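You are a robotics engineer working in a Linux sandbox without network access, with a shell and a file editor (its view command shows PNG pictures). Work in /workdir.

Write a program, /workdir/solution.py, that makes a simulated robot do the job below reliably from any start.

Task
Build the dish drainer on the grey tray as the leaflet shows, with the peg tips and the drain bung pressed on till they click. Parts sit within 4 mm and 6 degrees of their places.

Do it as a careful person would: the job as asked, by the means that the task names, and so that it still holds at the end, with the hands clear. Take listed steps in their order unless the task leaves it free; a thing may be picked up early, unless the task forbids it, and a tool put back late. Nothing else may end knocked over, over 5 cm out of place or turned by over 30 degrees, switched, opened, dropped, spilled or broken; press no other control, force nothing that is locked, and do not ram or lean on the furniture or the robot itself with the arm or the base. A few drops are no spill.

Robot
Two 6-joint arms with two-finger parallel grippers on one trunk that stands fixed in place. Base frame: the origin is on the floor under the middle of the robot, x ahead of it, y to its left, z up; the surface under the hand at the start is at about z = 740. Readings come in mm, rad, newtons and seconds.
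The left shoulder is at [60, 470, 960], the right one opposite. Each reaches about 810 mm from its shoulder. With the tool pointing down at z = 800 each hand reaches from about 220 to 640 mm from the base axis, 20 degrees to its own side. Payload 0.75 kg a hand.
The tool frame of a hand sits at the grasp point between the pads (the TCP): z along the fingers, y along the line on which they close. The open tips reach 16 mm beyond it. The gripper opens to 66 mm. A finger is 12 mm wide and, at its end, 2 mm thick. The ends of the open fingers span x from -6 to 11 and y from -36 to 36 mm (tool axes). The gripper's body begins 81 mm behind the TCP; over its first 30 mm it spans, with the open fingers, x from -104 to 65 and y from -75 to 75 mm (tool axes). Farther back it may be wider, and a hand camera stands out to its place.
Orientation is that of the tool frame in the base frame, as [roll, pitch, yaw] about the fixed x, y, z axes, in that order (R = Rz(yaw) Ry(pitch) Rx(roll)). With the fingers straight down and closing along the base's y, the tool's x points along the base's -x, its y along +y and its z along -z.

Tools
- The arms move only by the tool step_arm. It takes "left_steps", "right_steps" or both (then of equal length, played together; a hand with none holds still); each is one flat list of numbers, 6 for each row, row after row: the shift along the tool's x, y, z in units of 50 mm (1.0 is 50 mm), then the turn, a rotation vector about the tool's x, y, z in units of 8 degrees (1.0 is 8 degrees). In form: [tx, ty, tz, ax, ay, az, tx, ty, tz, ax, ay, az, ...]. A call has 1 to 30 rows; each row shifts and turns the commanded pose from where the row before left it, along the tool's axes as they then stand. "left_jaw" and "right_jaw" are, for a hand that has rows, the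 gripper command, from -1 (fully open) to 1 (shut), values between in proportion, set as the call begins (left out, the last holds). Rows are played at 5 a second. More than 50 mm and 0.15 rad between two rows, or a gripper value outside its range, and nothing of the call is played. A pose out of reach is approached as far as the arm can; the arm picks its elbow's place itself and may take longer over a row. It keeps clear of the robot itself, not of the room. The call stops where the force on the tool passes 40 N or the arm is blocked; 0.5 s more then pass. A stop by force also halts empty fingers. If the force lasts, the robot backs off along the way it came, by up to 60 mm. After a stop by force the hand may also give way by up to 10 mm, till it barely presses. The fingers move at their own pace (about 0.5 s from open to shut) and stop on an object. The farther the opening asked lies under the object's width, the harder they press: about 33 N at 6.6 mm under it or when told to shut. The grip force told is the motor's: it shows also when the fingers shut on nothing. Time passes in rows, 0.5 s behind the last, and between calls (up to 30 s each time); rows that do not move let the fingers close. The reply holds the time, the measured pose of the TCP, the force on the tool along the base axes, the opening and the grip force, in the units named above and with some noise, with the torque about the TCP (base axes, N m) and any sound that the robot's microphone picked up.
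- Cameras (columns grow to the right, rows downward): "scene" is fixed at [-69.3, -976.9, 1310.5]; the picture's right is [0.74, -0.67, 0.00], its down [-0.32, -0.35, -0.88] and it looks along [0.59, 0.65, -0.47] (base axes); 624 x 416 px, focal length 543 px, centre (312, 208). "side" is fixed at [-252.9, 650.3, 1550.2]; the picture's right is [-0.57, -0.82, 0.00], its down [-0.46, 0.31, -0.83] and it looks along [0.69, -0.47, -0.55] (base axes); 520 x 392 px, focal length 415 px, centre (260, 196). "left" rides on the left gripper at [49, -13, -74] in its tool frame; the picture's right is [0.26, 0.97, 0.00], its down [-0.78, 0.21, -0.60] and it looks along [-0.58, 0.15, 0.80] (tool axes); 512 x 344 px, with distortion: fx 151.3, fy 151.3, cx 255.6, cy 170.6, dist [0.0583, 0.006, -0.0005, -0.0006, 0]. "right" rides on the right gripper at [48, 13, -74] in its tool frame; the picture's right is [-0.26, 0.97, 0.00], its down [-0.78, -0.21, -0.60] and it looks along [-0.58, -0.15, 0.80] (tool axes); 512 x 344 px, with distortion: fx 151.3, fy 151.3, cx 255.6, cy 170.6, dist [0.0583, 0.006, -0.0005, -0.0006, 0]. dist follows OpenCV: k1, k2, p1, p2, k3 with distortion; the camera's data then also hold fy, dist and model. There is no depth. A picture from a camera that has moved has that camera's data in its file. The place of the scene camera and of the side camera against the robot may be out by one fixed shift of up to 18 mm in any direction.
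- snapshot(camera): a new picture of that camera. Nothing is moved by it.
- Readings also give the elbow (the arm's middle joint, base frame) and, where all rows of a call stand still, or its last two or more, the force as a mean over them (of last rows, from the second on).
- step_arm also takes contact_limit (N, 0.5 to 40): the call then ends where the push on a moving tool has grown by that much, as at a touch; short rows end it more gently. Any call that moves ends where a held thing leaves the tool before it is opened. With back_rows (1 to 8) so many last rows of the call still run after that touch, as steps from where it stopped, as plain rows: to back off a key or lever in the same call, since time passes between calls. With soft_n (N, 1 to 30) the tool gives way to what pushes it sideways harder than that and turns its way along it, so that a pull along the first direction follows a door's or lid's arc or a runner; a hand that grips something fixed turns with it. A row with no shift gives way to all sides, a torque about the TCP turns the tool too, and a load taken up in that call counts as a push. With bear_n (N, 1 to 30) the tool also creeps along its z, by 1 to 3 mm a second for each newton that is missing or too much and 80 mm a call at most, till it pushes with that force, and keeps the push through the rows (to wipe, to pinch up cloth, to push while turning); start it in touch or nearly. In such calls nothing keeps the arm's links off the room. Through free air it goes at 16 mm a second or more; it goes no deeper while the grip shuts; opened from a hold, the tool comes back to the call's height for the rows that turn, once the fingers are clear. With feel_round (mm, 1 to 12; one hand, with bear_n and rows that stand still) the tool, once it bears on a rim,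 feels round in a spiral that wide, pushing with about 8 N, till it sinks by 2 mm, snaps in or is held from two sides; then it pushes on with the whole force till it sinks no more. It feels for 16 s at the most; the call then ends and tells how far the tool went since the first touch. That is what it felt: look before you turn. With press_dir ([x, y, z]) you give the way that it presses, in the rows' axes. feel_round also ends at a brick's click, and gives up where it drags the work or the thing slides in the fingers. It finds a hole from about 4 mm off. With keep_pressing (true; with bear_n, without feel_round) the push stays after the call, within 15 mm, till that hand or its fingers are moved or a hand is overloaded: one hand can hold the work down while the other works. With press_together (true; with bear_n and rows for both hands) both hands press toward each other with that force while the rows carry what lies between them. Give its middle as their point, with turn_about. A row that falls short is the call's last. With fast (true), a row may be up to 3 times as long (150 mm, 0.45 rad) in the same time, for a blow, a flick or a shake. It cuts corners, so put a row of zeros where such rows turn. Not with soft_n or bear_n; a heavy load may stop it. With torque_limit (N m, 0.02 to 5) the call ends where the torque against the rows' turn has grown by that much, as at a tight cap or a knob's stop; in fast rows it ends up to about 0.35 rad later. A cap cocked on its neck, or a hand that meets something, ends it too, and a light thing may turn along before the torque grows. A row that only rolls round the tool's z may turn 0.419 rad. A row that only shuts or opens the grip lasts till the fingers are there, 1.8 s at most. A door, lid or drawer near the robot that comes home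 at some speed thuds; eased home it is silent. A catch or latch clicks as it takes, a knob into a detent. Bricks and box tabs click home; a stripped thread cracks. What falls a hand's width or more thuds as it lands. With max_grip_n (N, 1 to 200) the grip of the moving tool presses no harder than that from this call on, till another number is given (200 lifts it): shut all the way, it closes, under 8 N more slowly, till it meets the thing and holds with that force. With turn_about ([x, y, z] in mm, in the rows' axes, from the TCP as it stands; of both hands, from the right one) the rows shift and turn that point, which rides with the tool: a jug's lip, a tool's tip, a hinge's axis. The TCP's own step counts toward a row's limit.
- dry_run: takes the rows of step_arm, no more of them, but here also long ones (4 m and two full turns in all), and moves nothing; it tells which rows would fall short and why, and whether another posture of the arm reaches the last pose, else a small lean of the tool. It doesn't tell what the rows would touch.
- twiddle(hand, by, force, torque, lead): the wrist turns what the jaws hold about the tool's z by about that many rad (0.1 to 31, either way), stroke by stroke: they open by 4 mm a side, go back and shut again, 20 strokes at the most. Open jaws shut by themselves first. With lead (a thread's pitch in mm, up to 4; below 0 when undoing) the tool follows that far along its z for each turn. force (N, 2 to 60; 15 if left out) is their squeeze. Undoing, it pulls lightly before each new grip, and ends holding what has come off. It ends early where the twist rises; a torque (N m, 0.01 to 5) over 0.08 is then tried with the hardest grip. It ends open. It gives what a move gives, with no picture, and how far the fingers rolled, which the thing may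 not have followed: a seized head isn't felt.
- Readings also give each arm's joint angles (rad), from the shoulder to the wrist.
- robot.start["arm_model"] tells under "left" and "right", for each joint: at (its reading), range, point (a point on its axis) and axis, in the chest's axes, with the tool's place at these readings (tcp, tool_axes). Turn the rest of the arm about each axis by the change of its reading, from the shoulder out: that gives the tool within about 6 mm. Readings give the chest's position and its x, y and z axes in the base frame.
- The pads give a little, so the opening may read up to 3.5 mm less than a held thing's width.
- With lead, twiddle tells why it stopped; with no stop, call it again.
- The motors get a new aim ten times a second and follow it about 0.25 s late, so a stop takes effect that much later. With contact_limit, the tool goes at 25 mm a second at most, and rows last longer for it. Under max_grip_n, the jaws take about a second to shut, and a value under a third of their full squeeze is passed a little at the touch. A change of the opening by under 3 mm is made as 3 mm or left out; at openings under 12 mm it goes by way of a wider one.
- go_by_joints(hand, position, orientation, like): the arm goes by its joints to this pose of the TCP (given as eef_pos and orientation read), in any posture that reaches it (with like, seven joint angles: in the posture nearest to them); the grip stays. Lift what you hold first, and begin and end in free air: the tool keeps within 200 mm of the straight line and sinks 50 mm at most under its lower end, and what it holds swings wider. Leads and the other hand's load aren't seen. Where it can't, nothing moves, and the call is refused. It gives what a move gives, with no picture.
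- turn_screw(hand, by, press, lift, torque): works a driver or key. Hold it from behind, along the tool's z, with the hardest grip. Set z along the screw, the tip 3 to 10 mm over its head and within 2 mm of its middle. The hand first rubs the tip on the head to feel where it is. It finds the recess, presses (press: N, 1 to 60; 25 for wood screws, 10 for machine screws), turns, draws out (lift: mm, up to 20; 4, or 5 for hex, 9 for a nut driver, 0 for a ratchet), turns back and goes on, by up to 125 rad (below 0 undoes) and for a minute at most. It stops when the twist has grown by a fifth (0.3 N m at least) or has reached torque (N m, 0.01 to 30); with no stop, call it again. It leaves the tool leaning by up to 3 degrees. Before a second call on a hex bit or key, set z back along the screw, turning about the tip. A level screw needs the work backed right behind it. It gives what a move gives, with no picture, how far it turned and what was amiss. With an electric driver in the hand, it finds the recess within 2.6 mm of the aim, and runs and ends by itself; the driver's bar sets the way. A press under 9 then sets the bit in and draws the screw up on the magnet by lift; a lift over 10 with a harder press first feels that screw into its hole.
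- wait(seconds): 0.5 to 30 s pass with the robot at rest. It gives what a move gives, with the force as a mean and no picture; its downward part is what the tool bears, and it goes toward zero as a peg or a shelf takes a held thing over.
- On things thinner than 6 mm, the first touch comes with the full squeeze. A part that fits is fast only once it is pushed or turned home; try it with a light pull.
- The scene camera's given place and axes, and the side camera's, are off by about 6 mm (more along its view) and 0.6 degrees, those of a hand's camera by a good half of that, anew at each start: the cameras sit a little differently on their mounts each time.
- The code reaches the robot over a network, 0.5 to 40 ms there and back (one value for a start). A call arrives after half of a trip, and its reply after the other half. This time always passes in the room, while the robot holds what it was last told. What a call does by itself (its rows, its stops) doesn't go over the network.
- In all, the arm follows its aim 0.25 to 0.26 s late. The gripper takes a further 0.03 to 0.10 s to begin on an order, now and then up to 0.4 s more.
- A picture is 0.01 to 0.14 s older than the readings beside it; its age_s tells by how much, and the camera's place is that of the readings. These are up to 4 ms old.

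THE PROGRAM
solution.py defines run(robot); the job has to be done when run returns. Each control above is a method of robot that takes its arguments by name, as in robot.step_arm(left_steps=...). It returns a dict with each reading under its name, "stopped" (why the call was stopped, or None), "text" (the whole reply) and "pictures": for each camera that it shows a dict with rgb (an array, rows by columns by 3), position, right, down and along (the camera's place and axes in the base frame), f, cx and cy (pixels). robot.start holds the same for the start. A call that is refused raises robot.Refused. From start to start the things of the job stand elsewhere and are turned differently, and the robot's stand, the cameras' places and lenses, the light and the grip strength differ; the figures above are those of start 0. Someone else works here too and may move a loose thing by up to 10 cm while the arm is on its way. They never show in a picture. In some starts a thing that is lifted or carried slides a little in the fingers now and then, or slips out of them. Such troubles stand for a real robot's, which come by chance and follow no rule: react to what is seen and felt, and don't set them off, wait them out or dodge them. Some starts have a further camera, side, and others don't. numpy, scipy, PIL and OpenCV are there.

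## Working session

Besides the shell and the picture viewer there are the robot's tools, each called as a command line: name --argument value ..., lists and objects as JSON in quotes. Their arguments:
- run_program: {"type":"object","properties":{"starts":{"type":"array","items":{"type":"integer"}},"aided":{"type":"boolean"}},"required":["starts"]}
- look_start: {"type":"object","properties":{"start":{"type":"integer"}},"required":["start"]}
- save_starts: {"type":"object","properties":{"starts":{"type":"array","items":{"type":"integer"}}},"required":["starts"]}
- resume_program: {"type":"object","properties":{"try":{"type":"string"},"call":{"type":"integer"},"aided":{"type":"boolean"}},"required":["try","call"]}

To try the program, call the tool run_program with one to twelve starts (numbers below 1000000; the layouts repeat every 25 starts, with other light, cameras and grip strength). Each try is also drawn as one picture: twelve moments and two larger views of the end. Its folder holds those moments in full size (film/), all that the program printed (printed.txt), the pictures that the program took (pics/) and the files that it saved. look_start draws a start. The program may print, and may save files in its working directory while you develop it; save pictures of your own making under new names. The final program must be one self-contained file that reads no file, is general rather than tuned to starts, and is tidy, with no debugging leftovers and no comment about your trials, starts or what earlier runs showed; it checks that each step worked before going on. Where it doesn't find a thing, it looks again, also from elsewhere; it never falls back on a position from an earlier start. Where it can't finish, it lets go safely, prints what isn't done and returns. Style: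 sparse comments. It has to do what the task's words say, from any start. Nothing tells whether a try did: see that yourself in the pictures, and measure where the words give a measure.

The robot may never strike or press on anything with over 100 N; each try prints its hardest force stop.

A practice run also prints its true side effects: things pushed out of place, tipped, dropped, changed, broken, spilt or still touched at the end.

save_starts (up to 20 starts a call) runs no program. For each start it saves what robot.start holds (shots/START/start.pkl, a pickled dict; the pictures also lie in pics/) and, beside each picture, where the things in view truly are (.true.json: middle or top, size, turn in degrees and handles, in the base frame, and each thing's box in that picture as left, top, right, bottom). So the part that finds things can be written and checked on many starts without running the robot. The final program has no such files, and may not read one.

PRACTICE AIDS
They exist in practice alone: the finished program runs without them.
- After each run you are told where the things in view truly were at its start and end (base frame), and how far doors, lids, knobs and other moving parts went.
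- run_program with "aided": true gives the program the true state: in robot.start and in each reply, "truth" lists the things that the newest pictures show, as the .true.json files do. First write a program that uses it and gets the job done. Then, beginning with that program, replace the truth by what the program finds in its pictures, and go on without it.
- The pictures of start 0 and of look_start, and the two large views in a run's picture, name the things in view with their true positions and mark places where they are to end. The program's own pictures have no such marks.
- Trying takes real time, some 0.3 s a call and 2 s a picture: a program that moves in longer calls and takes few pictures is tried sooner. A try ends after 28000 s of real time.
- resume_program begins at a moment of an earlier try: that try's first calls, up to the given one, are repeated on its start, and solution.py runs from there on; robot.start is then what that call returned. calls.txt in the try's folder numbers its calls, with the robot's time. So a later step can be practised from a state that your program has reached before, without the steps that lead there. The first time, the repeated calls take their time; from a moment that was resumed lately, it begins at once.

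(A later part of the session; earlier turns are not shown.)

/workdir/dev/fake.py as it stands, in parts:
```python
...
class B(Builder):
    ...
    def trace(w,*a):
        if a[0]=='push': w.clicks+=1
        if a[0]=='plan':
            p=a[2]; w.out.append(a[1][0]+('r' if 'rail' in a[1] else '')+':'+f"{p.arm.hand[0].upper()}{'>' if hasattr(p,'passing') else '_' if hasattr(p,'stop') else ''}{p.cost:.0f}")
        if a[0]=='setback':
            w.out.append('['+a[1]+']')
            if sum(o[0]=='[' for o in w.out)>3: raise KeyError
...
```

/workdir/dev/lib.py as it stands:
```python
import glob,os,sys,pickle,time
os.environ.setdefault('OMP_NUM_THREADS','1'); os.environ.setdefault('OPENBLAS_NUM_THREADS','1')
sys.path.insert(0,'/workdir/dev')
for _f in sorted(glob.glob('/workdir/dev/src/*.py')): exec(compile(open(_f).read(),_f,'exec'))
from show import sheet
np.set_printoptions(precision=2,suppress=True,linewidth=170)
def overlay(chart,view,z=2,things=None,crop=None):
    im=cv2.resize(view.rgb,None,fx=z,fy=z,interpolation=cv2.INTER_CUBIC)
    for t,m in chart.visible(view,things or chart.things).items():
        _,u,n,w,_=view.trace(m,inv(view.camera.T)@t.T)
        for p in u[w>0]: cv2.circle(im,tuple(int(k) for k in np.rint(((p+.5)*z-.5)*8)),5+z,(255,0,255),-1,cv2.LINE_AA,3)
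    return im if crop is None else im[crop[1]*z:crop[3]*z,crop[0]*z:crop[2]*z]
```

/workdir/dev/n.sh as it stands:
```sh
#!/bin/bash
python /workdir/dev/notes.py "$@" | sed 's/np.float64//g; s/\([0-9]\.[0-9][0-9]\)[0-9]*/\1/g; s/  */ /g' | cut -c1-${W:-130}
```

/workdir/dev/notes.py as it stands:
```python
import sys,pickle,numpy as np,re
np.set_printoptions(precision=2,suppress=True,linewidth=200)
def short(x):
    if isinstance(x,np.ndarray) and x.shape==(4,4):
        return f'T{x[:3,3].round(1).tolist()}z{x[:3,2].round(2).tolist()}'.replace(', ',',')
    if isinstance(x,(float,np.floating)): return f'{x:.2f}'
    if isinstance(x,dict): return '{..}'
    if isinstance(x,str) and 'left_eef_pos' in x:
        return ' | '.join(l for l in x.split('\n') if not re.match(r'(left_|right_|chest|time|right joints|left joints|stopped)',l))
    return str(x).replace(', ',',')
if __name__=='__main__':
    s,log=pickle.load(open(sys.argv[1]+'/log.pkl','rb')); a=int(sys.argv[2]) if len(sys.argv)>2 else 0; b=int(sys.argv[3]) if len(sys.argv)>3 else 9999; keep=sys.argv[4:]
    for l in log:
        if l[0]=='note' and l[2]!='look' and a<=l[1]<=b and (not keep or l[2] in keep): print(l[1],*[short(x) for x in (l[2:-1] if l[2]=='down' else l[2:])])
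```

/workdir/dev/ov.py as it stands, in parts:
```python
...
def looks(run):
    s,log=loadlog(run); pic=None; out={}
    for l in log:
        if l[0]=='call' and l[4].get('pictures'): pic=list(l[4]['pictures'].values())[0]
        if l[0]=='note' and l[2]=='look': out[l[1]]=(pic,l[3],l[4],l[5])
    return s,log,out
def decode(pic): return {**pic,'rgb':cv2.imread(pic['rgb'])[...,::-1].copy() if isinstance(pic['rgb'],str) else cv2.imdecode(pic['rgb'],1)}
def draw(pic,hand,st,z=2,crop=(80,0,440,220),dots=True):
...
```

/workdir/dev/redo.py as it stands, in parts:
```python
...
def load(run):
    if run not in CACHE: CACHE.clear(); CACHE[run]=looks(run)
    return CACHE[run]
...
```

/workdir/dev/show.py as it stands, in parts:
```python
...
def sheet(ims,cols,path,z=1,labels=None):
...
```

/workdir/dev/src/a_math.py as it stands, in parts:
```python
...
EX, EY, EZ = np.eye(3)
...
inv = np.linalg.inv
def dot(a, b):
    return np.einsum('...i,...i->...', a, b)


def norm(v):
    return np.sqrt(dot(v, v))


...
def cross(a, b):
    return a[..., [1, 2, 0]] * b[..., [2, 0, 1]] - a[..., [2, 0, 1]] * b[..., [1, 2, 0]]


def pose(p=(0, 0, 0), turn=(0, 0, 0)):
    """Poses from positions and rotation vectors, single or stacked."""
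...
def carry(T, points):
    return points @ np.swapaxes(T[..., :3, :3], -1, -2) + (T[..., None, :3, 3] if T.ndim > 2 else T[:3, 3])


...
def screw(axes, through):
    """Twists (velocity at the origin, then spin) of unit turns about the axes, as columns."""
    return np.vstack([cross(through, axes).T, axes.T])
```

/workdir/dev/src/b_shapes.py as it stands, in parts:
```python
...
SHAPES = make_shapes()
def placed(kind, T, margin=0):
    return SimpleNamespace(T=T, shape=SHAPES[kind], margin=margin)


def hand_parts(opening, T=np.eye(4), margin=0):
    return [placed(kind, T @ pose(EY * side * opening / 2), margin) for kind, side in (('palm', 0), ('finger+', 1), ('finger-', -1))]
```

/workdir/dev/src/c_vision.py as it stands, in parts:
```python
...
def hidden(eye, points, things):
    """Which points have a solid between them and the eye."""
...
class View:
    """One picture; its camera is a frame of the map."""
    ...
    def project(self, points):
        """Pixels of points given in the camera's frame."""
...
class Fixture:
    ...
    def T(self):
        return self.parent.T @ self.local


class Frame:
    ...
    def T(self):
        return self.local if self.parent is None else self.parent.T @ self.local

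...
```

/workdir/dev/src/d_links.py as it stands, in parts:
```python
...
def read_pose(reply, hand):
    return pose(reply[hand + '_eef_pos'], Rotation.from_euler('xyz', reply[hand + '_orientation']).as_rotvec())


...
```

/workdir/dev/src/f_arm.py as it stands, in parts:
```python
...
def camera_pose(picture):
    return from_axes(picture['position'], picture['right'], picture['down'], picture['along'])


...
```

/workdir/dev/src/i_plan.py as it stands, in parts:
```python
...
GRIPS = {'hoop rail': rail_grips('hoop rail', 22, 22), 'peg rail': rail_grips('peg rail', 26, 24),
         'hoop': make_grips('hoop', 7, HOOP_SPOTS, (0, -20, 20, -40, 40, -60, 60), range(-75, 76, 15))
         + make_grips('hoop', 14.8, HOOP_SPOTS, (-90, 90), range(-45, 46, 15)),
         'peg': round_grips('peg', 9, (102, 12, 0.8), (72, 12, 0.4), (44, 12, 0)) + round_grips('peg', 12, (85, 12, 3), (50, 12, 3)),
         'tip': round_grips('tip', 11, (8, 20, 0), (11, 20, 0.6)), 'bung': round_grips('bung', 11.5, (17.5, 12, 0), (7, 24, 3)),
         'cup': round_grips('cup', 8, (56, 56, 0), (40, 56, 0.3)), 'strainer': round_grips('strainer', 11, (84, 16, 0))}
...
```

```bash
cd /workdir; sed -n 1,40p dev/show.py; dev/n.sh runs/012_start51 301 340 | cut -c1-110 | head -12;  dev/n.sh runs/012_start67 262 320 | cut -c1-110 | head -12; dev/n.sh runs/012_start71 367 420 | cut -c1-110 | head -12; python dev/ov.py runs/012_start54 244 244r 255 255r
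```

```text
import cv2, numpy as np
def sheet(ims,cols,path,z=1,labels=None):
    out=[]
    for i,im in enumerate(ims):
        im=np.ascontiguousarray(im)
        if z!=1: im=cv2.resize(im,None,fx=z,fy=z,interpolation=cv2.INTER_CUBIC if z>1 else cv2.INTER_AREA)
        else: im=im.copy()
        cv2.putText(im,str(labels[i] if labels else i),(4,14),0,0.45,(255,255,0),1,cv2.LINE_AA)
        out.append(im)
    while len(out)%cols: out.append(np.zeros_like(out[0]))
    cv2.imwrite(path,np.vstack([np.hstack(out[r:r+cols]) for r in range(0,len(out),cols)])[:,:,::-1])
301 plan hoop {..}
310 near [0. 0.] [-0.23 0.12 23.82] 0.90
311 down 19.50 [-0.84 0.44 19.75] [ 0.6 -0.9 2.3]
312 down 16.50 [ 0.83 1.32 19.63] [ 1.6 -0.5 5.8]
319 near [0. 0.] [-0.1 0.18 24.29] 0.87
320 down 19.50 [-0.45 -0.51 19.31] [1.6 0.2 1.7]
321 down 16.50 [ 2.26 1.07 19. ] [ 2. -3. 8.6]
328 near [0.54 0.84] [ 0.22 0.65 24.22] 0.94
329 down 19.50 [ 0.57 1.03 20.8 ] [ 0.4 -2. 4.7]
330 down 16.50 [ 1.6 1.77 20.45] [-2.3 -0.1 6.6]
335 near [-0.84 0.54] [-1.09 0.28 24.27] 0.94
336 down 19.50 [-1.47 0.69 20.12] [-0.2 -1.6 3.3]
262 plan hoop {..}
272 near [0. 0.] [-0.19 0.21 25.27] 1.08
273 down 19.50 [-0.43 1.42 20.09] [0.3 0.8 3.8]
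274 down 16.50 [ 0.22 2.29 19.21] [-0.8 1.2 6.9]
279 near [0. 0.] [ 0.14 -0.41 24.18] 1.08
280 down 19.50 [ 0.12 0.19 20.75] [0.1 1.4 3.9]
281 down 16.50 [ 0.08 1.02 18.73] [-0.7 0.4 5.7]
288 near [0.54 0.84] [ 0.55 0.6 25.03] 1.06
289 down 19.50 [ 1.36 0.91 20.65] [-0.3 0.5 2.9]
290 down 16.50 [ 1.35 1.29 19.1 ] [0. 0.7 6.4]
297 near [-0.84 0.54] [-1.12 0.46 23.92] 1.09
298 down 19.50 [-1.42 0.92 21.13] [0.3 0.6 4.5]
367 plan hoop {..}
383 near [0. 0.] [-0.08 -0.24 24.16] 1.09
384 down 19.50 [-0.94 1.28 19.51] [0.6 2.3 3. ]
385 down 16.50 [-0.34 1.45 17.96] [0.5 0.5 3.5]
386 down 13.00 [-0.09 1.63 15.03] [-1.1 1.7 5.2]
387 down 8.00 [ 1.2 3.95 15.39] [-3.2 2. 11.5]
395 near [0. 0.] [-0.13 0.21 24.16] 1.07
396 down 19.50 [-0.99 0.08 19.54] [-0.1 2.2 3. ]
397 down 16.50 [ 0.48 0.68 18.13] [-0.1 1.2 4. ]
398 down 13.00 [ 0.54 1.48 14.39] [0.5 2.2 4.3]
399 down 8.00 [ 1.8 2.77 14.13] [-0.6 1.6 10. ]
411 near [0.54 0.84] [-0.05 0.61 24.2 ] 1.05
```

View /workdir/dev/v/a.png

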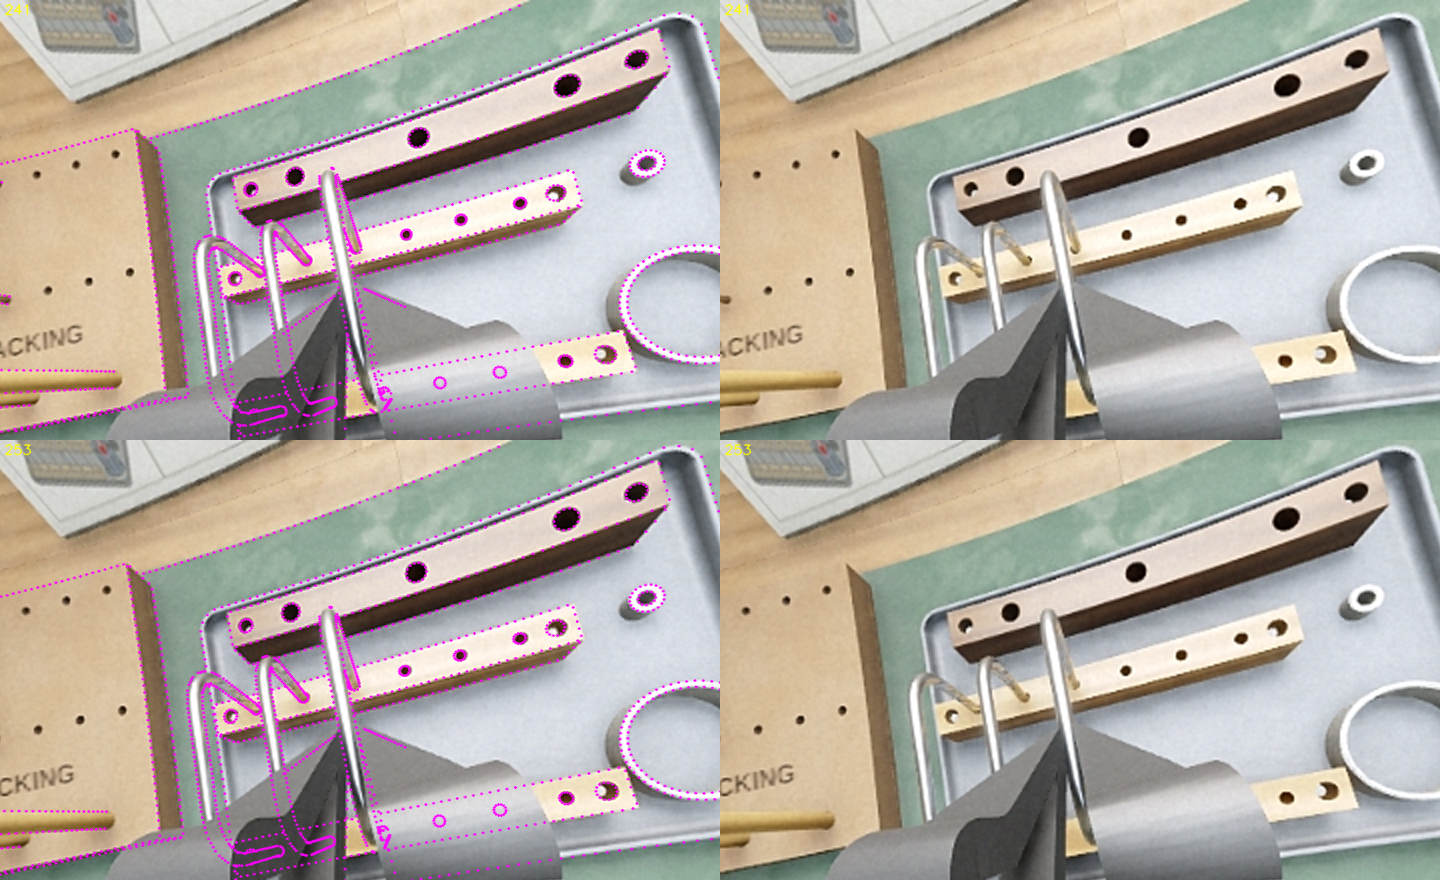

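```bash
cd /workdir; cat > dev/h2.py <<'EOF'
import sys; sys.path.insert(0,'/workdir/dev')
from ov import *
ims=[];lab=[]
for a in sys.argv[1:]:
    r,n=a.split(':'); s,log,L=looks('runs/'+r); n=max(k for k in L if k<=int(n)); pic,hand,st,_=L[n]
    t=st['things'][st['arms'][hand]['held']]; v=View(decode(pic),SimpleNamespace(T=st['arms'][hand]['camera']))
    u=v.project(carry(inv(v.camera.T)@t[1],SHAPES[t[0]].probes[:,:3])); c=np.clip((u.min(0)+u.max(0))/2,(60,75),(452,269)).astype(int)
    for d in (1,0): ims.append(draw(pic,hand,st,4,(c[0]-45,c[1]-75,c[0]+45,c[1]+75),d)); lab.append(f'{r[-2:]}:{n}')
sheet(ims,4,'dev/v/a.png',labels=lab)
EOF
python dev/h2.py 012_start71:394 012_start67:278 012_start51:318 012_start73:280
```

```text
(no output)
```

View /workdir/dev/v/a.png

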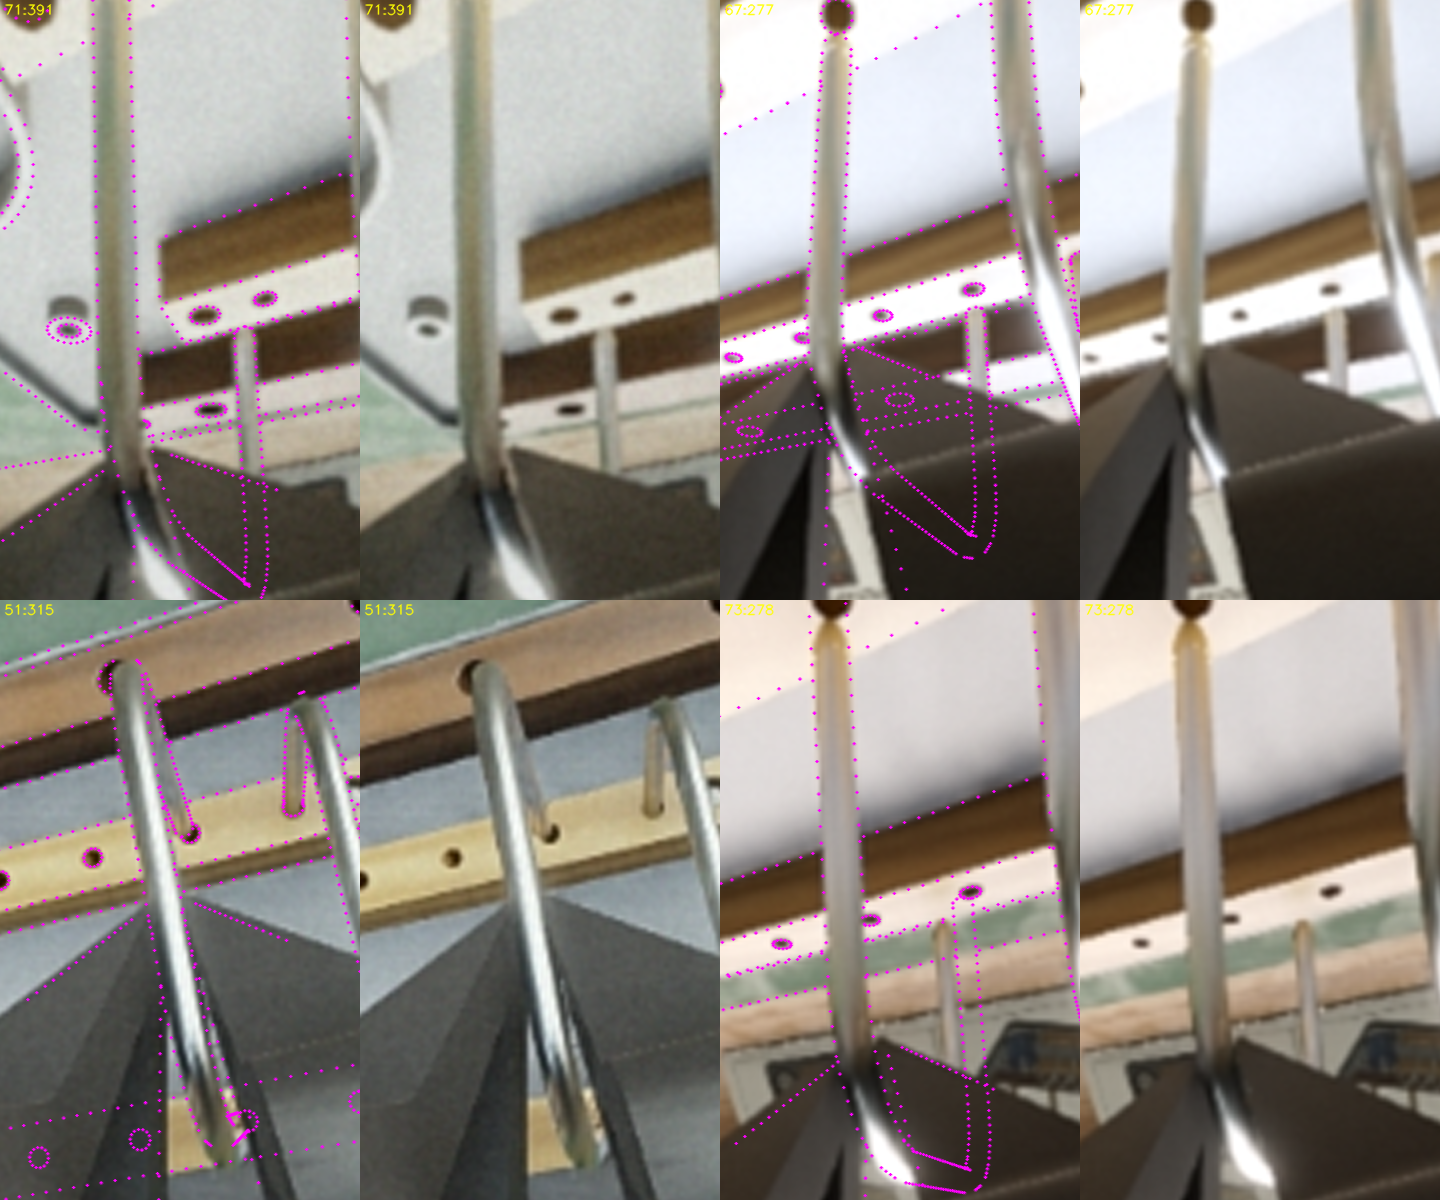

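```bash
cd /workdir/dev; cat > h3.py <<'EOF'
from lib import *
s=pickle.load(open('/workdir/shots/0/start.pkl','rb'))
def doubt(kind,g,hand):
    pic=s['pictures'][hand]; M=inv(read_pose(s,hand))@camera_pose(pic)
    X=inv(g.T); up=X[:3,2]
    W=g.T  # thing frame as world
    v=View(pic,SimpleNamespace(T=W@M)); marks=SHAPES[kind].marks; rel=inv(v.camera.T)
    seen,pix,nor,w,_=v.trace(marks,rel)
    ok=(w>0); ok[ok]=~hidden(v.camera.T[:3,3],carry(v.camera.T,seen[ok]),hand_parts(g.width-1.5,W,1.5)[1:]+[placed(kind,pose(),-.3)])
    P=carry(v.camera.T,seen); push=np.stack([dot(v.project(carry(rel,P+e*.05))-pix,nor)/.05 for e in np.eye(3)],1)
    J=np.hstack([push,cross(P,push)])[ok]; w=w[ok]; p=pix[ok]; n=nor[ok]
    # correlated edge bias along each edge
    d=norm(p[:,None]-p); C=0.35**2*np.exp(-(d/25)**2)*np.clip(n@n.T,0,1)**4+np.diag(0.8**2/w/0.6)+0.3**2
    pinch=carry(W,EZ*g.depth); A=np.hstack([np.vstack([W[:3,:3],np.zeros((3,3))]),screw(W[:3,:3].T,pinch)])
    prior=A@np.diag(np.square([2,.5,2,.04,.06,.04]))@A.T
    cov=inv(inv(prior)+J.T@inv(C)@J); out=[]
    for x in (-48,48):
        F=np.hstack([np.eye(3),-np.cross(np.eye(3),[x,0,0]).T*-1]); c=F@cov@F.T; out.append(np.sqrt(np.diag(c)))
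    return np.max(out,0)
rows=[]
for g in GRIPS['hoop']:
    p=carry(g.T,EZ*g.depth)
    if g.T[2,2]>-.3 or p[0]<-1: continue
    d=doubt('hoop',g,'right'); rows.append((norm(d[:2]),p.round(0),g.T[:3,2].round(2),g.T[:3,1].round(2),d,g.cost,g.blind))
rows.sort(key=lambda r:r[0])
for r in rows[::4]: print(*[np.round(x,2) for x in r])
print()
for r in rows:
    if any(norm(r[2]-z)<.1 or norm(r[2]*[-1,-1,1]-z)<.1 for z in ([.26,.62,-.74],[-.7,0,-.7],[-.46,.27,-.84],[-.65,.31,-.7],[.26,.33,-.91])): print(*[np.round(x,2) for x in r])
EOF
python h3.py | sed 's/  */ /g'
```

```text
0.35 [41. 0. 81.] [ 0.34 0.32 -0.88] [0.45 0.77 0.45] [0.22 0.27 0.7 ] 2.37 4.0
0.47 [ 0. 0. 88.] [ 0.5 0.75 -0.43] [0. 0.5 0.87] [0.25 0.39 0.7 ] 3.19 3.75
0.51 [18. 0. 88.] [ 0.87 -0.32 -0.38] [ 0. 0.77 -0.64] [0.39 0.33 0.28] 2.61 4.0
0.54 [41. 0. 81.] [-0.12 -0.56 -0.82] [-0.45 0.77 -0.45] [0.28 0.46 1.02] 2.62 4.0
0.61 [18. 0. 88.] [ 0. 0.87 -0.5 ] [0. 0.5 0.87] [0.17 0.59 0.79] 3.24 3.0
0.63 [18. 0. 88.] [ 0.87 0.17 -0.47] [0. 0.94 0.34] [0.46 0.43 0.33] 1.63 4.0
0.66 [41. 0. 81.] [ 0.5 0.71 -0.5 ] [0.71 0. 0.71] [0.31 0.59 0.63] 7.61 4.0
0.69 [18. 0. 88.] [-0.26 -0.84 -0.48] [ 0. 0.5 -0.87] [0.26 0.63 0.6 ] 3.55 4.0
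0.7 [18. 0. 88.] [ 0. 0. -1.] [0. 1. 0.] [0.37 0.59 1.44] 0.3 1.0
0.72 [18. 0. 88.] [ 0.71 0.61 -0.35] [0. 0.5 0.87] [0.61 0.39 0.56] 3.8 4.0
0.75 [48. 0. 52.] [-0.25 0.43 -0.87] [0.87 0.5 0. ] [0.66 0.36 0.88] 5.19 1.5
0.79 [ 0. 0. 88.] [ 0.87 -0.32 -0.38] [ 0. 0.77 -0.64] [0.72 0.34 0.46] 2.31 4.0
0.82 [18. 0. 88.] [ 0.71 -0.61 -0.35] [ 0. 0.5 -0.87] [0.47 0.68 0.3 ] 3.8 4.0
0.84 [41. 0. 81.] [-0.26 0. -0.97] [0. 1. 0.] [0.66 0.53 1.59] 1.31 1.0
0.89 [ 0. 0. 88.] [ 0.87 0.17 -0.47] [0. 0.94 0.34] [0.8 0.39 0.52] 1.33 4.0
0.91 [18. 0. 88.] [ 0.5 0.75 -0.43] [0. 0.5 0.87] [0.46 0.79 0.53] 3.49 4.0
0.93 [ 0. 0. 88.] [ 0.26 0.84 -0.48] [0. 0.5 0.87] [0.23 0.9 0.78] 3.0 0.0
0.96 [ 0. 0. 88.] [ 0.71 -0.61 -0.35] [ 0. 0.5 -0.87] [0.74 0.61 0.47] 3.5 4.0
1.03 [18. 0. 88.] [ 0.5 0.56 -0.66] [0. 0.77 0.64] [0.79 0.66 1.08] 1.86 4.0
1.06 [48. 0. 52.] [-0.71 0. -0.71] [0. 1. 0.] [0.92 0.52 1.23] 2.81 0.5
1.08 [18. 0. 88.] [ 0.71 0.45 -0.54] [0. 0.77 0.64] [1.01 0.37 1.26] 2.17 4.0
1.1 [48. 0. 52.] [-0.54 0.45 -0.71] [0.64 0.77 0. ] [1. 0.46 1.6 ] 4.12 0.75
1.12 [48. 0. 52.] [ 0.26 0. -0.97] [0. 1. 0.] [0.75 0.84 0.86] 1.56 4.0
1.17 [41. 0. 81.] [ 0.28 0.17 -0.94] [0.24 0.94 0.24] [0.98 0.64 1.41] 1.39 4.0
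1.19 [41. 0. 81.] [-0.5 0. -0.87] [0. 1. 0.] [1.03 0.59 1.73] 1.75 1.0
1.22 [41. 0. 81.] [ 0.26 0. -0.97] [0. 1. 0.] [1. 0.7 1.52] 1.06 4.0
1.25 [41. 0. 81.] [-0.46 -0.33 -0.82] [-0.24 0.94 -0.24] [0.97 0.79 1.62] 2.08 4.0
1.3 [48. 0. 52.] [-0.81 -0.3 -0.5 ] [-0.34 0.94 0. ] [1.11 0.68 0.8 ] 3.83 0.0
1.32 [18. 0. 88.] [ 0.5 -0.75 -0.43] [ 0. 0.5 -0.87] [0.59 1.18 0.36] 3.49 4.0
1.33 [18. 0. 88.] [-0.26 0.62 -0.74] [0. 0.77 0.64] [0.58 1.19 1.54] 1.92 4.0
1.34 [18. 0. 88.] [ 0.5 -0.56 -0.66] [ 0. 0.77 -0.64] [0.8 1.08 0.57] 1.86 4.0
1.38 [41. 0. 81.] [ 0.03 -0.24 -0.97] [-0.24 0.94 -0.24] [1.04 0.91 2.1 ] 1.33 4.0
1.4 [41. 0. 81.] [-0.35 0.87 -0.35] [0.61 0.5 0.61] [0.7 1.21 0.74] 5.25 4.0
1.41 [41. 0. 81.] [-0.35 -0.87 -0.35] [-0.61 0.5 -0.61] [0.56 1.3 0.63] 5.25 4.0
1.46 [41. 0. 81.] [-0.54 -0.64 -0.54] [-0.45 0.77 -0.45] [0.92 1.14 1.01] 3.62 4.0
1.5 [41. 0. 81.] [-0.66 -0.34 -0.66] [-0.24 0.94 -0.24] [1.19 0.92 1.4 ] 2.64 4.0
1.58 [18. 0. 88.] [-0.5 0.56 -0.66] [0. 0.77 0.64] [0.85 1.33 1.57] 2.36 4.0
1.64 [18. 0. 88.] [-0.71 0. -0.71] [0. 1. 0.] [1.25 1.07 1.7 ] 1.61 0.0
1.68 [41. 0. 81.] [-0.82 0.33 -0.46] [0.24 0.94 0.24] [1.38 0.95 1.5 ] 3.33 4.0
1.71 [41. 0. 81.] [-0.71 0.62 -0.34] [0.45 0.77 0.45] [1.17 1.24 1.1 ] 4.31 4.0
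1.75 [18. 0. 88.] [-0.5 0.75 -0.43] [0. 0.5 0.87] [0.69 1.61 1.2 ] 3.99 4.0
1.81 [48. 0. 52.] [ 0.43 0.75 -0.5 ] [-0.87 0.5 0. ] [0.56 1.72 0.79] 5.44 4.0
1.93 [18. 0. 88.] [-0.71 -0.45 -0.54] [ 0. 0.77 -0.64] [0.97 1.67 1.16] 2.92 4.0
1.97 [18. 0. 88.] [-0.87 -0.17 -0.47] [ 0. 0.94 -0.34] [1.35 1.44 1.31] 2.63 4.5
2.04 [18. 0. 88.] [-0.5 -0.75 -0.43] [ 0. 0.5 -0.87] [0.57 1.96 0.78] 3.99 4.0
2.18 [ 0. 0. 88.] [-0.71 -0.45 -0.54] [ 0. 0.77 -0.64] [0.88 2. 1.17] 2.62 4.0
2.22 [ 0. 0. 88.] [-0.5 0.75 -0.43] [0. 0.5 0.87] [0.57 2.15 1.16] 3.69 4.0
2.33 [18. 0. 88.] [-0.71 -0.61 -0.35] [ 0. 0.5 -0.87] [0.79 2.19 0.76] 4.55 4.0
2.45 [ 0. 0. 88.] [-0.71 0.61 -0.35] [0. 0.5 0.87] [0.81 2.31 1.15] 4.25 4.0
3.03 [18. 0. 88.] [-0.87 0. -0.5 ] [0. 1. 0.] [2.65 1.46 2.38] 2.3 1.0
4.0 [ 0. 0. 88.] [-0.87 0. -0.5 ] [0. 1. 0.] [3.32 2.25 3.17] 2.0 1.0

0.35 [41. 0. 81.] [ 0.34 0.32 -0.88] [0.45 0.77 0.45] [0.22 0.27 0.7 ] 2.37 4.0
0.4 [18. 0. 88.] [ 0.26 0.62 -0.74] [0. 0.77 0.64] [0.14 0.37 0.81] 1.67 4.0
0.48 [41. 0. 81.] [ 0.25 0.61 -0.75] [0.61 0.5 0.61] [0.31 0.37 0.74] 3.94 0.0
0.63 [41. 0. 81.] [-0.22 -0.3 -0.93] [-0.24 0.94 -0.24] [0.42 0.47 1.31] 1.64 4.0
0.65 [41. 0. 81.] [ 0.71 0. -0.71] [0. 1. 0.] [0.43 0.49 0.32] 1.56 4.0
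0.66 [ 0. 0. 88.] [ 0.26 0.62 -0.74] [0. 0.77 0.64] [0.32 0.58 0.99] 1.37 0.0
0.69 [18. 0. 88.] [-0.26 -0.62 -0.74] [ 0. 0.77 -0.64] [0.29 0.62 0.92] 1.92 4.0
0.7 [48. 0. 52.] [-0.38 0.32 -0.87] [0.64 0.77 0. ] [0.61 0.35 0.69] 3.56 1.5
0.71 [18. 0. 88.] [ 0.26 0.33 -0.91] [0. 0.94 0.34] [0.5 0.51 1.44] 0.69 4.0
0.71 [ 0. 0. 88.] [ 0.26 0.33 -0.91] [0. 0.94 0.34] [0.45 0.55 1.33] 0.39 1.0
0.84 [48. 0. 52.] [-0.35 -0.61 -0.71] [-0.87 0.5 0. ] [0.6 0.59 0.89] 5.75 0.5
0.85 [41. 0. 81.] [ 0.71 -0. -0.71] [0.24 0.94 0.24] [0.49 0.69 0.39] 1.89 4.0
0.95 [18. 0. 88.] [ 0.71 0. -0.71] [0. 1. 0.] [0.75 0.58 0.58] 0.86 4.0
1.04 [48. 0. 52.] [-0.66 0.24 -0.71] [0.34 0.94 0. ] [0.96 0.41 1.53] 3.14 0.5
1.06 [48. 0. 52.] [-0.71 0. -0.71] [0. 1. 0.] [0.92 0.52 1.23] 2.81 0.5
1.12 [41. 0. 81.] [-0.46 0.33 -0.82] [0.24 0.94 0.24] [0.92 0.63 1.43] 2.08 4.0
1.18 [ 0. 0. 88.] [ 0.71 0. -0.71] [0. 1. 0.] [1.04 0.57 0.76] 0.56 4.0
1.2 [18. 0. 88.] [-0.26 -0.33 -0.91] [ 0. 0.94 -0.34] [0.59 1.05 1.52] 0.94 4.0
1.23 [41. 0. 81.] [-0.34 -0.62 -0.71] [-0.45 0.77 -0.45] [0.69 1.01 1.1 ] 3.06 4.0
1.32 [18. 0. 88.] [ 0.5 -0.3 -0.81] [ 0. 0.94 -0.34] [0.94 0.92 0.89] 0.88 4.0
1.35 [ 0. 0. 88.] [ 0.5 -0.3 -0.81] [ 0. 0.94 -0.34] [0.96 0.95 0.87] 0.58 4.0
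1.39 [18. 0. 88.] [-0.5 0.3 -0.81] [0. 0.94 0.34] [0.98 0.99 1.81] 1.38 4.0
1.39 [41. 0. 81.] [-0.66 0.34 -0.66] [0.24 0.94 0.24] [1.16 0.77 1.4 ] 2.64 4.0
1.45 [41. 0. 81.] [-0.71 0. -0.71] [0. 1. 0.] [1.26 0.71 1.61] 2.31 0.0
1.5 [41. 0. 81.] [ 0.71 0. -0.71] [-0.24 0.94 -0.24] [1.25 0.84 1.24] 1.89 4.0
1.54 [ 0. 0. 88.] [-0.26 -0.33 -0.91] [ 0. 0.94 -0.34] [0.52 1.44 1.52] 0.64 4.0
1.64 [18. 0. 88.] [-0.71 0. -0.71] [0. 1. 0.] [1.25 1.07 1.7 ] 1.61 0.0
1.71 [ 0. 0. 88.] [-0.26 -0.62 -0.74] [ 0. 0.77 -0.64] [0.38 1.66 1.14] 1.62 4.0
1.75 [ 0. 0. 88.] [-0.5 0.3 -0.81] [0. 0.94 0.34] [0.97 1.46 1.8 ] 1.08 4.0
1.95 [ 0. 0. 88.] [-0.71 0. -0.71] [0. 1. 0.] [1.23 1.51 1.82] 1.31 0.0
```

View /workdir/runs/012_start68/film.png

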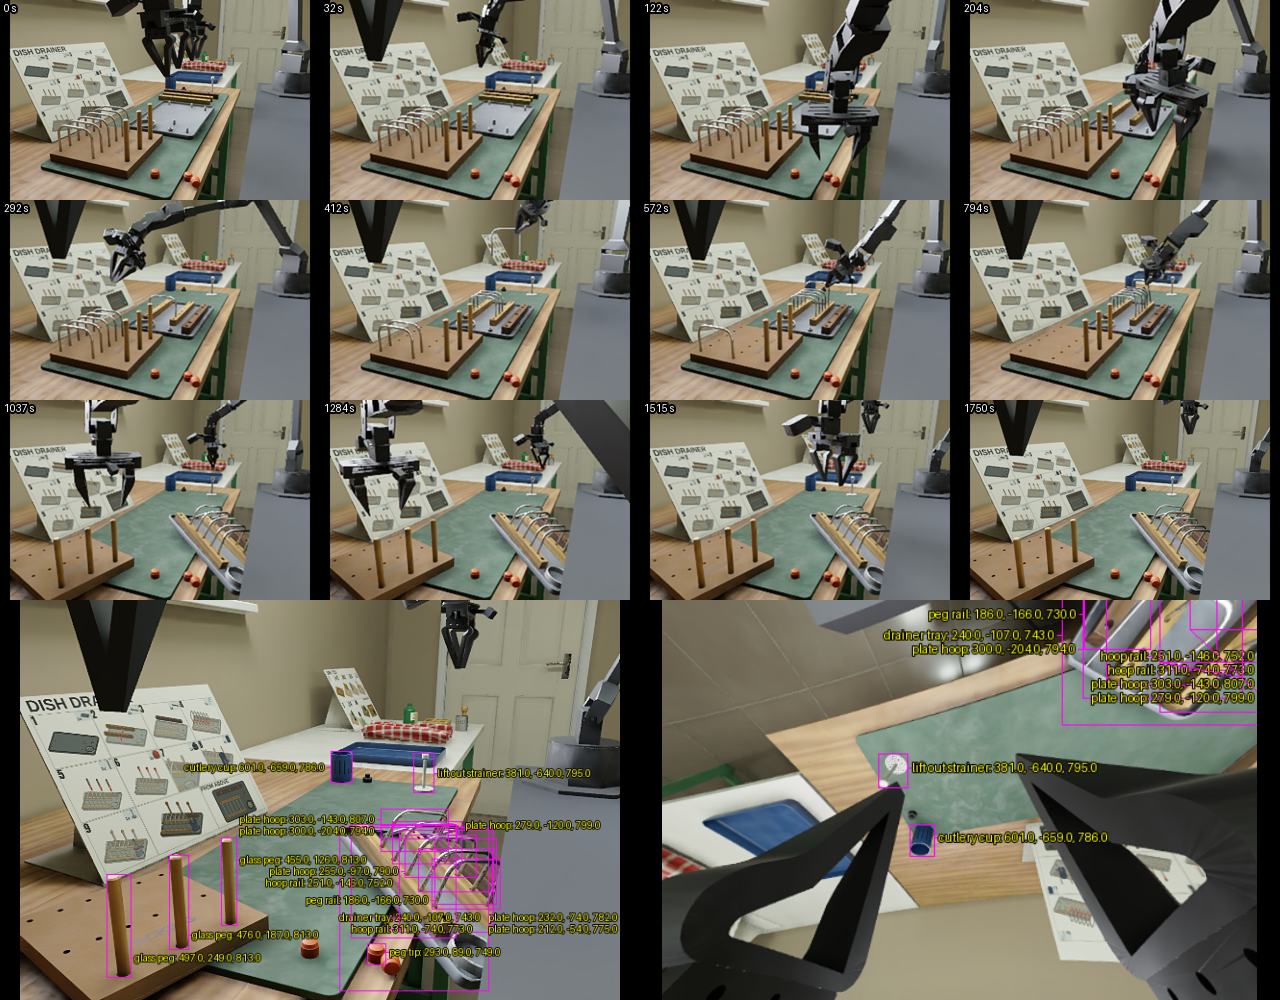

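```bash
cd /workdir; dev/n.sh runs/012_start68 480 530 | cut -c1-100 | tail -12; dev/n.sh runs/012_start68 551 724 plan setback released rechecked find| cut -c1-120 | head -20; dev/n.sh runs/012_start68 640 680 | cut -c1-100 | tail -12
```

```text
499 down 19.50 [-0.43 0.18 20.71] [-0.3 0.6 5. ]
500 down 16.50 [ 0.95 2.18 20.76] [-1.7 0.4 8.4]
505 near [ 0.84 -0.54] [ 0.99 -0.19 24.26] 1.07
506 down 19.50 [ 0.25 0.56 19.19] [0.9 1.3 2.4]
507 down 16.50 [ 0.62 0.78 16.38] [1.4 0.7 2.2]
508 down 13.00 [ 0.6 0.81 13.15] [1.9 0.3 2.4]
509 down 8.00 [-0.24 0.19 7.25] [1. 0.7 1. ]
510 down -0.50 [-0.36 0.04 -1.05] [1.2 0. 1.7]
513 released hoop [0.01 0.04 0. ] 0.48 67.30 False
517 rechecked hoop [0.06 0.01 0.04] 0.47 2
523 find hoop 10 1.08 T[362.7,-318.4,756.1]z[-0.01,-1.0,-0.0] 3
523 plan hoop {..}
551 plan hoop {..}
668 released hoop [ 0. 0.06 -0.02] 0.57 101.00 False
674 find hoop 10 0.79 T[464.1,-309.2,764.7]z[-0.0,-1.0,-0.02] 3
678 find hoop 10 0.78 T[467.3,-308.2,764.3]z[-0.01,-1.0,-0.02] 2
678 plan hoop {..}
689 setback no clear way
700 find tray 15 1.16 T[501.0,-127.5,752.8]z[-0.0,-0.0,1.0] 1
700 setback no hoop can be brought there
708 find hoop 10 0.68 T[488.7,-199.1,761.2]z[-0.42,-0.91,0.0] 3
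712 find hoop 10 0.85 T[489.2,-198.6,761.0]z[-0.41,-0.91,0.0] 2
712 plan hoop {..}
724 setback the hoop slipped out
647 down 13.00 [-1. 2.5 12.71] [-0.5 0.8 3. ]
648 down 8.00 [-0.02 2.65 12.6 ] [-3.7 1.4 11.4]
660 near [-1.86 0.37] [-2.02 0.8 24.32] 0.72
661 down 19.50 [-2.6 0.27 18.97] [0.9 0.4 2.3]
662 down 16.50 [-3.19 -0.18 15.99] [1.1 1.4 1.8]
663 down 13.00 [-2.57 -0.64 12.61] [0.2 0.5 2.3]
664 down 8.00 [-2.69 -0.79 7.91] [-0.9 0.6 4.2]
665 down -0.50 [-1.19 -0.99 3.7 ] [-3.4 -0.1 11.5]
668 released hoop [ 0. 0.06 -0.02] 0.57 101.00 False
674 find hoop 10 0.79 T[464.1,-309.2,764.7]z[-0.0,-1.0,-0.02] 3
678 find hoop 10 0.78 T[467.3,-308.2,764.3]z[-0.01,-1.0,-0.02] 2
678 plan hoop {..}
```

```bash
cd /workdir; dev/n.sh runs/012_start60 0 250 find plan setback released | cut -c1-100 | head -50; echo; dev/n.sh runs/012_start62 0 170 find plan setback released | cut -c1-100 | head -50
```

```text
39 find tray 15 0.87 T[479.8,-264.9,751.1]z[-0.0,-0.0,1.0] 16
39 find cup 16 0.81 T[646.6,-665.0,746.8]z[-0.01,0.01,1.0] 16
43 find cup 16 0.84 T[645.0,-665.0,747.7]z[-0.0,0.0,1.0] 2
43 find strainer 17 0.92 T[414.8,-660.8,750.9]z[0.0,0.0,1.0] 16
43 find peg rail 18 0.86 T[481.8,-583.6,750.4]z[0.0,0.0,1.0] 16
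43 find hoop rail 19 0.92 T[506.9,-533.8,750.4]z[0.0,0.0,1.0] 16
43 find hoop rail 20 0.47 T[288.1,-280.3,752.3]z[-1.0,0.05,0.0] 16
47 find hoop rail 20 0.45 T[287.9,-280.8,752.4]z[-1.0,0.05,0.0] 2
47 find hoop rail 20 0.47 T[287.9,-280.4,752.4]z[-1.0,0.05,0.01] 20
51 find hoop rail 20 0.45 T[287.9,-280.8,752.6]z[-1.0,0.05,0.01] 2
51 find hoop rail 20 0.45 T[287.8,-280.9,752.8]z[-1.0,0.05,0.01] 22
55 find hoop rail 20 0.47 T[287.8,-281.0,752.9]z[-1.0,0.05,0.01] 2
55 find tip 21 0.94 T[314.4,-33.9,752.4]z[-0.01,0.05,1.0] 16
59 find tip 21 0.89 T[315.6,-71.7,754.4]z[-0.03,0.01,1.0] 2
59 find tip 22 0.94 T[314.4,-33.8,752.4]z[-0.01,0.05,1.0] 16
63 find tip 22 0.87 T[314.1,-32.9,753.7]z[-0.02,-0.02,1.0] 2
63 find tip 23 0.81 T[295.6,18.2,742.6]z[-0.0,0.03,1.0] 16
68 find tip 23 0.78 T[295.0,18.7,741.0]z[0.0,0.0,1.0] 2
68 find bung 24 0.77 T[307.6,-598.8,747.5]z[-0.06,0.29,0.96] 16
72 find bung 24 0.74 T[307.0,-599.3,747.3]z[0.01,0.24,0.97] 2
79 find hoop rail 20 0.39 T[286.9,-280.8,753.0]z[-1.0,0.05,0.01] 3
83 find hoop rail 20 0.46 T[286.9,-280.8,753.1]z[-1.0,0.05,0.01] 2
83 find hoop rail 20 0.44 T[286.9,-280.7,753.3]z[-1.0,0.05,0.01] 5
87 find hoop rail 20 0.48 T[286.9,-280.7,753.4]z[-1.0,0.05,0.01] 2
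87 find hoop rail 20 0.48 T[286.9,-280.8,753.5]z[-1.0,0.05,0.01] 7
91 find hoop rail 20 0.45 T[286.9,-280.7,753.6]z[-1.0,0.05,0.01] 2
126 find hoop rail 20 0.48 T[286.8,-280.8,753.3]z[-1.0,0.05,0.01] 25
130 find hoop rail 20 0.47 T[286.6,-280.6,753.4]z[-1.0,0.05,0.01] 2
130 find hoop rail 20 0.49 T[286.6,-280.6,753.5]z[-1.0,0.05,0.01] 27
134 find hoop rail 20 0.45 T[286.7,-280.2,753.5]z[-1.0,0.05,0.01] 2
134 find hoop rail 20 0.49 T[286.6,-280.4,753.6]z[-1.0,0.05,0.01] 29
138 find hoop rail 20 0.47 T[286.7,-281.0,753.7]z[-1.0,0.05,0.01] 2
144 find bung 24 0.78 T[304.3,-597.1,761.2]z[0.34,-0.06,-0.94] 3
148 find bung 24 0.74 T[304.5,-596.8,761.0]z[0.34,-0.06,-0.94] 2
148 plan hoop rail {..}
246 released hoop rail [-0.26 -0.02 0. ] 1.09 128.39 False
246 setback no hoop rail can be brought there

39 find tray 15 0.81 T[416.8,-265.8,751.0]z[-0.0,-0.0,1.0] 15
43 find tray 15 0.68 T[416.3,-266.4,751.1]z[0.0,-0.0,1.0] 2
43 find cup 16 0.81 T[518.1,-661.2,752.7]z[-0.02,0.03,1.0] 15
47 find cup 16 0.98 T[517.0,-660.9,752.6]z[-0.01,0.01,1.0] 2
47 find strainer 17 0.89 T[268.6,-355.3,751.8]z[0.0,0.01,1.0] 15
47 find peg rail 18 0.87 T[416.9,-584.7,751.3]z[-0.0,0.0,1.0] 15
47 find hoop rail 19 0.75 T[416.3,-470.9,751.6]z[0.0,0.0,1.0] 15
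51 find hoop rail 19 0.62 T[416.4,-527.0,751.5]z[0.0,0.0,1.0] 2
51 find hoop rail 19 0.64 T[416.3,-526.9,752.2]z[0.01,0.02,1.0] 19
55 find hoop rail 19 0.66 T[416.2,-526.9,752.5]z[0.01,0.01,1.0] 2
55 find hoop rail 20 0.75 T[416.2,-471.1,751.7]z[-0.0,0.0,1.0] 15
59 find hoop rail 20 0.60 T[415.9,-470.7,752.2]z[0.0,0.0,1.0] 2
59 find hoop rail 20 0.67 T[415.9,-470.7,751.9]z[-0.0,0.0,1.0] 23
63 find hoop rail 20 0.61 T[415.9,-470.4,752.3]z[0.0,0.0,1.0] 2
63 find hoop rail 20 0.66 T[415.9,-470.7,752.7]z[0.0,0.01,1.0] 25
67 find hoop rail 20 0.49 T[415.9,-470.4,752.7]z[0.0,0.01,1.0] 2
67 find tip 21 0.93 T[321.4,57.7,751.8]z[-0.0,-0.0,1.0] 15
71 find tip 21 0.90 T[321.2,57.1,751.6]z[0.0,0.0,1.0] 2
71 find tip 22 0.90 T[263.3,-67.9,751.8]z[-0.0,-0.0,1.0] 15
76 find tip 22 0.92 T[263.0,-67.1,754.0]z[-0.02,0.0,1.0] 2
76 find tip 23 0.89 T[288.2,132.6,751.8]z[0.0,-0.0,1.0] 15
81 find tip 23 0.96 T[287.7,132.0,752.4]z[-0.02,0.02,1.0] 2
81 find bung 24 0.77 T[341.6,-650.8,764.8]z[0.72,-0.52,-0.46] 15
85 find bung 24 0.99 T[346.1,-655.7,753.5]z[0.05,-0.02,1.0] 2
91 find hoop rail 20 0.55 T[415.4,-470.4,753.0]z[0.0,0.01,1.0] 3
95 find hoop rail 20 0.56 T[415.6,-470.3,753.1]z[0.01,0.01,1.0] 2
95 find hoop rail 20 0.57 T[415.5,-470.3,753.0]z[0.0,0.01,1.0] 5
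99 find hoop rail 20 0.58 T[415.6,-470.1,753.1]z[0.01,0.0,1.0] 2
99 find hoop rail 20 0.60 T[415.5,-470.3,753.1]z[0.0,0.0,1.0] 7
103 find hoop rail 20 0.50 T[415.6,-470.1,753.1]z[0.01,0.0,1.0] 2
136 find hoop rail 20 0.61 T[415.7,-470.2,753.1]z[0.01,0.0,1.0] 25
140 find hoop rail 20 0.56 T[415.7,-470.3,753.1]z[0.01,0.0,1.0] 2
140 find hoop rail 20 0.60 T[415.7,-470.2,753.1]z[0.01,0.0,1.0] 27
144 find hoop rail 20 0.66 T[415.7,-470.4,753.1]z[0.01,0.0,1.0] 2
144 find hoop rail 20 0.64 T[415.7,-470.3,753.1]z[0.01,0.0,1.0] 29
148 find hoop rail 20 0.58 T[415.8,-470.2,753.1]z[0.01,0.0,1.0] 2
148 plan hoop rail {..}
150 setback the hoop rail is not where it was
158 find hoop rail 19 0.65 T[415.7,-470.3,751.9]z[-0.0,-0.0,1.0] 3
162 find hoop rail 19 0.69 T[415.8,-526.8,751.8]z[0.0,0.0,1.0] 2
162 plan hoop rail {..}
164 setback the hoop rail is not where it was
```

```bash
cd /workdir; cat > dev/ov2.py <<'EOF'
import sys; sys.path.insert(0,'/workdir/dev')
from ov import *
ims=[];lab=[]
for a in sys.argv[1:]:
    r,n=a.split(':'); s,log,L=looks(glob.glob('runs/'+r.replace('_','_start'))[0]); d=not n.endswith('r'); n=max(k for k in L if k<=int(n.rstrip('r')))
    ims.append(draw(*L[n][:3],z=2,crop=(70,0,440,210),dots=d)); lab.append(a)
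sheet(ims,2,'dev/v/a.png',labels=lab)
EOF
python dev/ov2.py 012_62:53 012_62:53r 012_62:150 012_62:150r 012_60:51 012_60:51r
```

```text
(no output)
```

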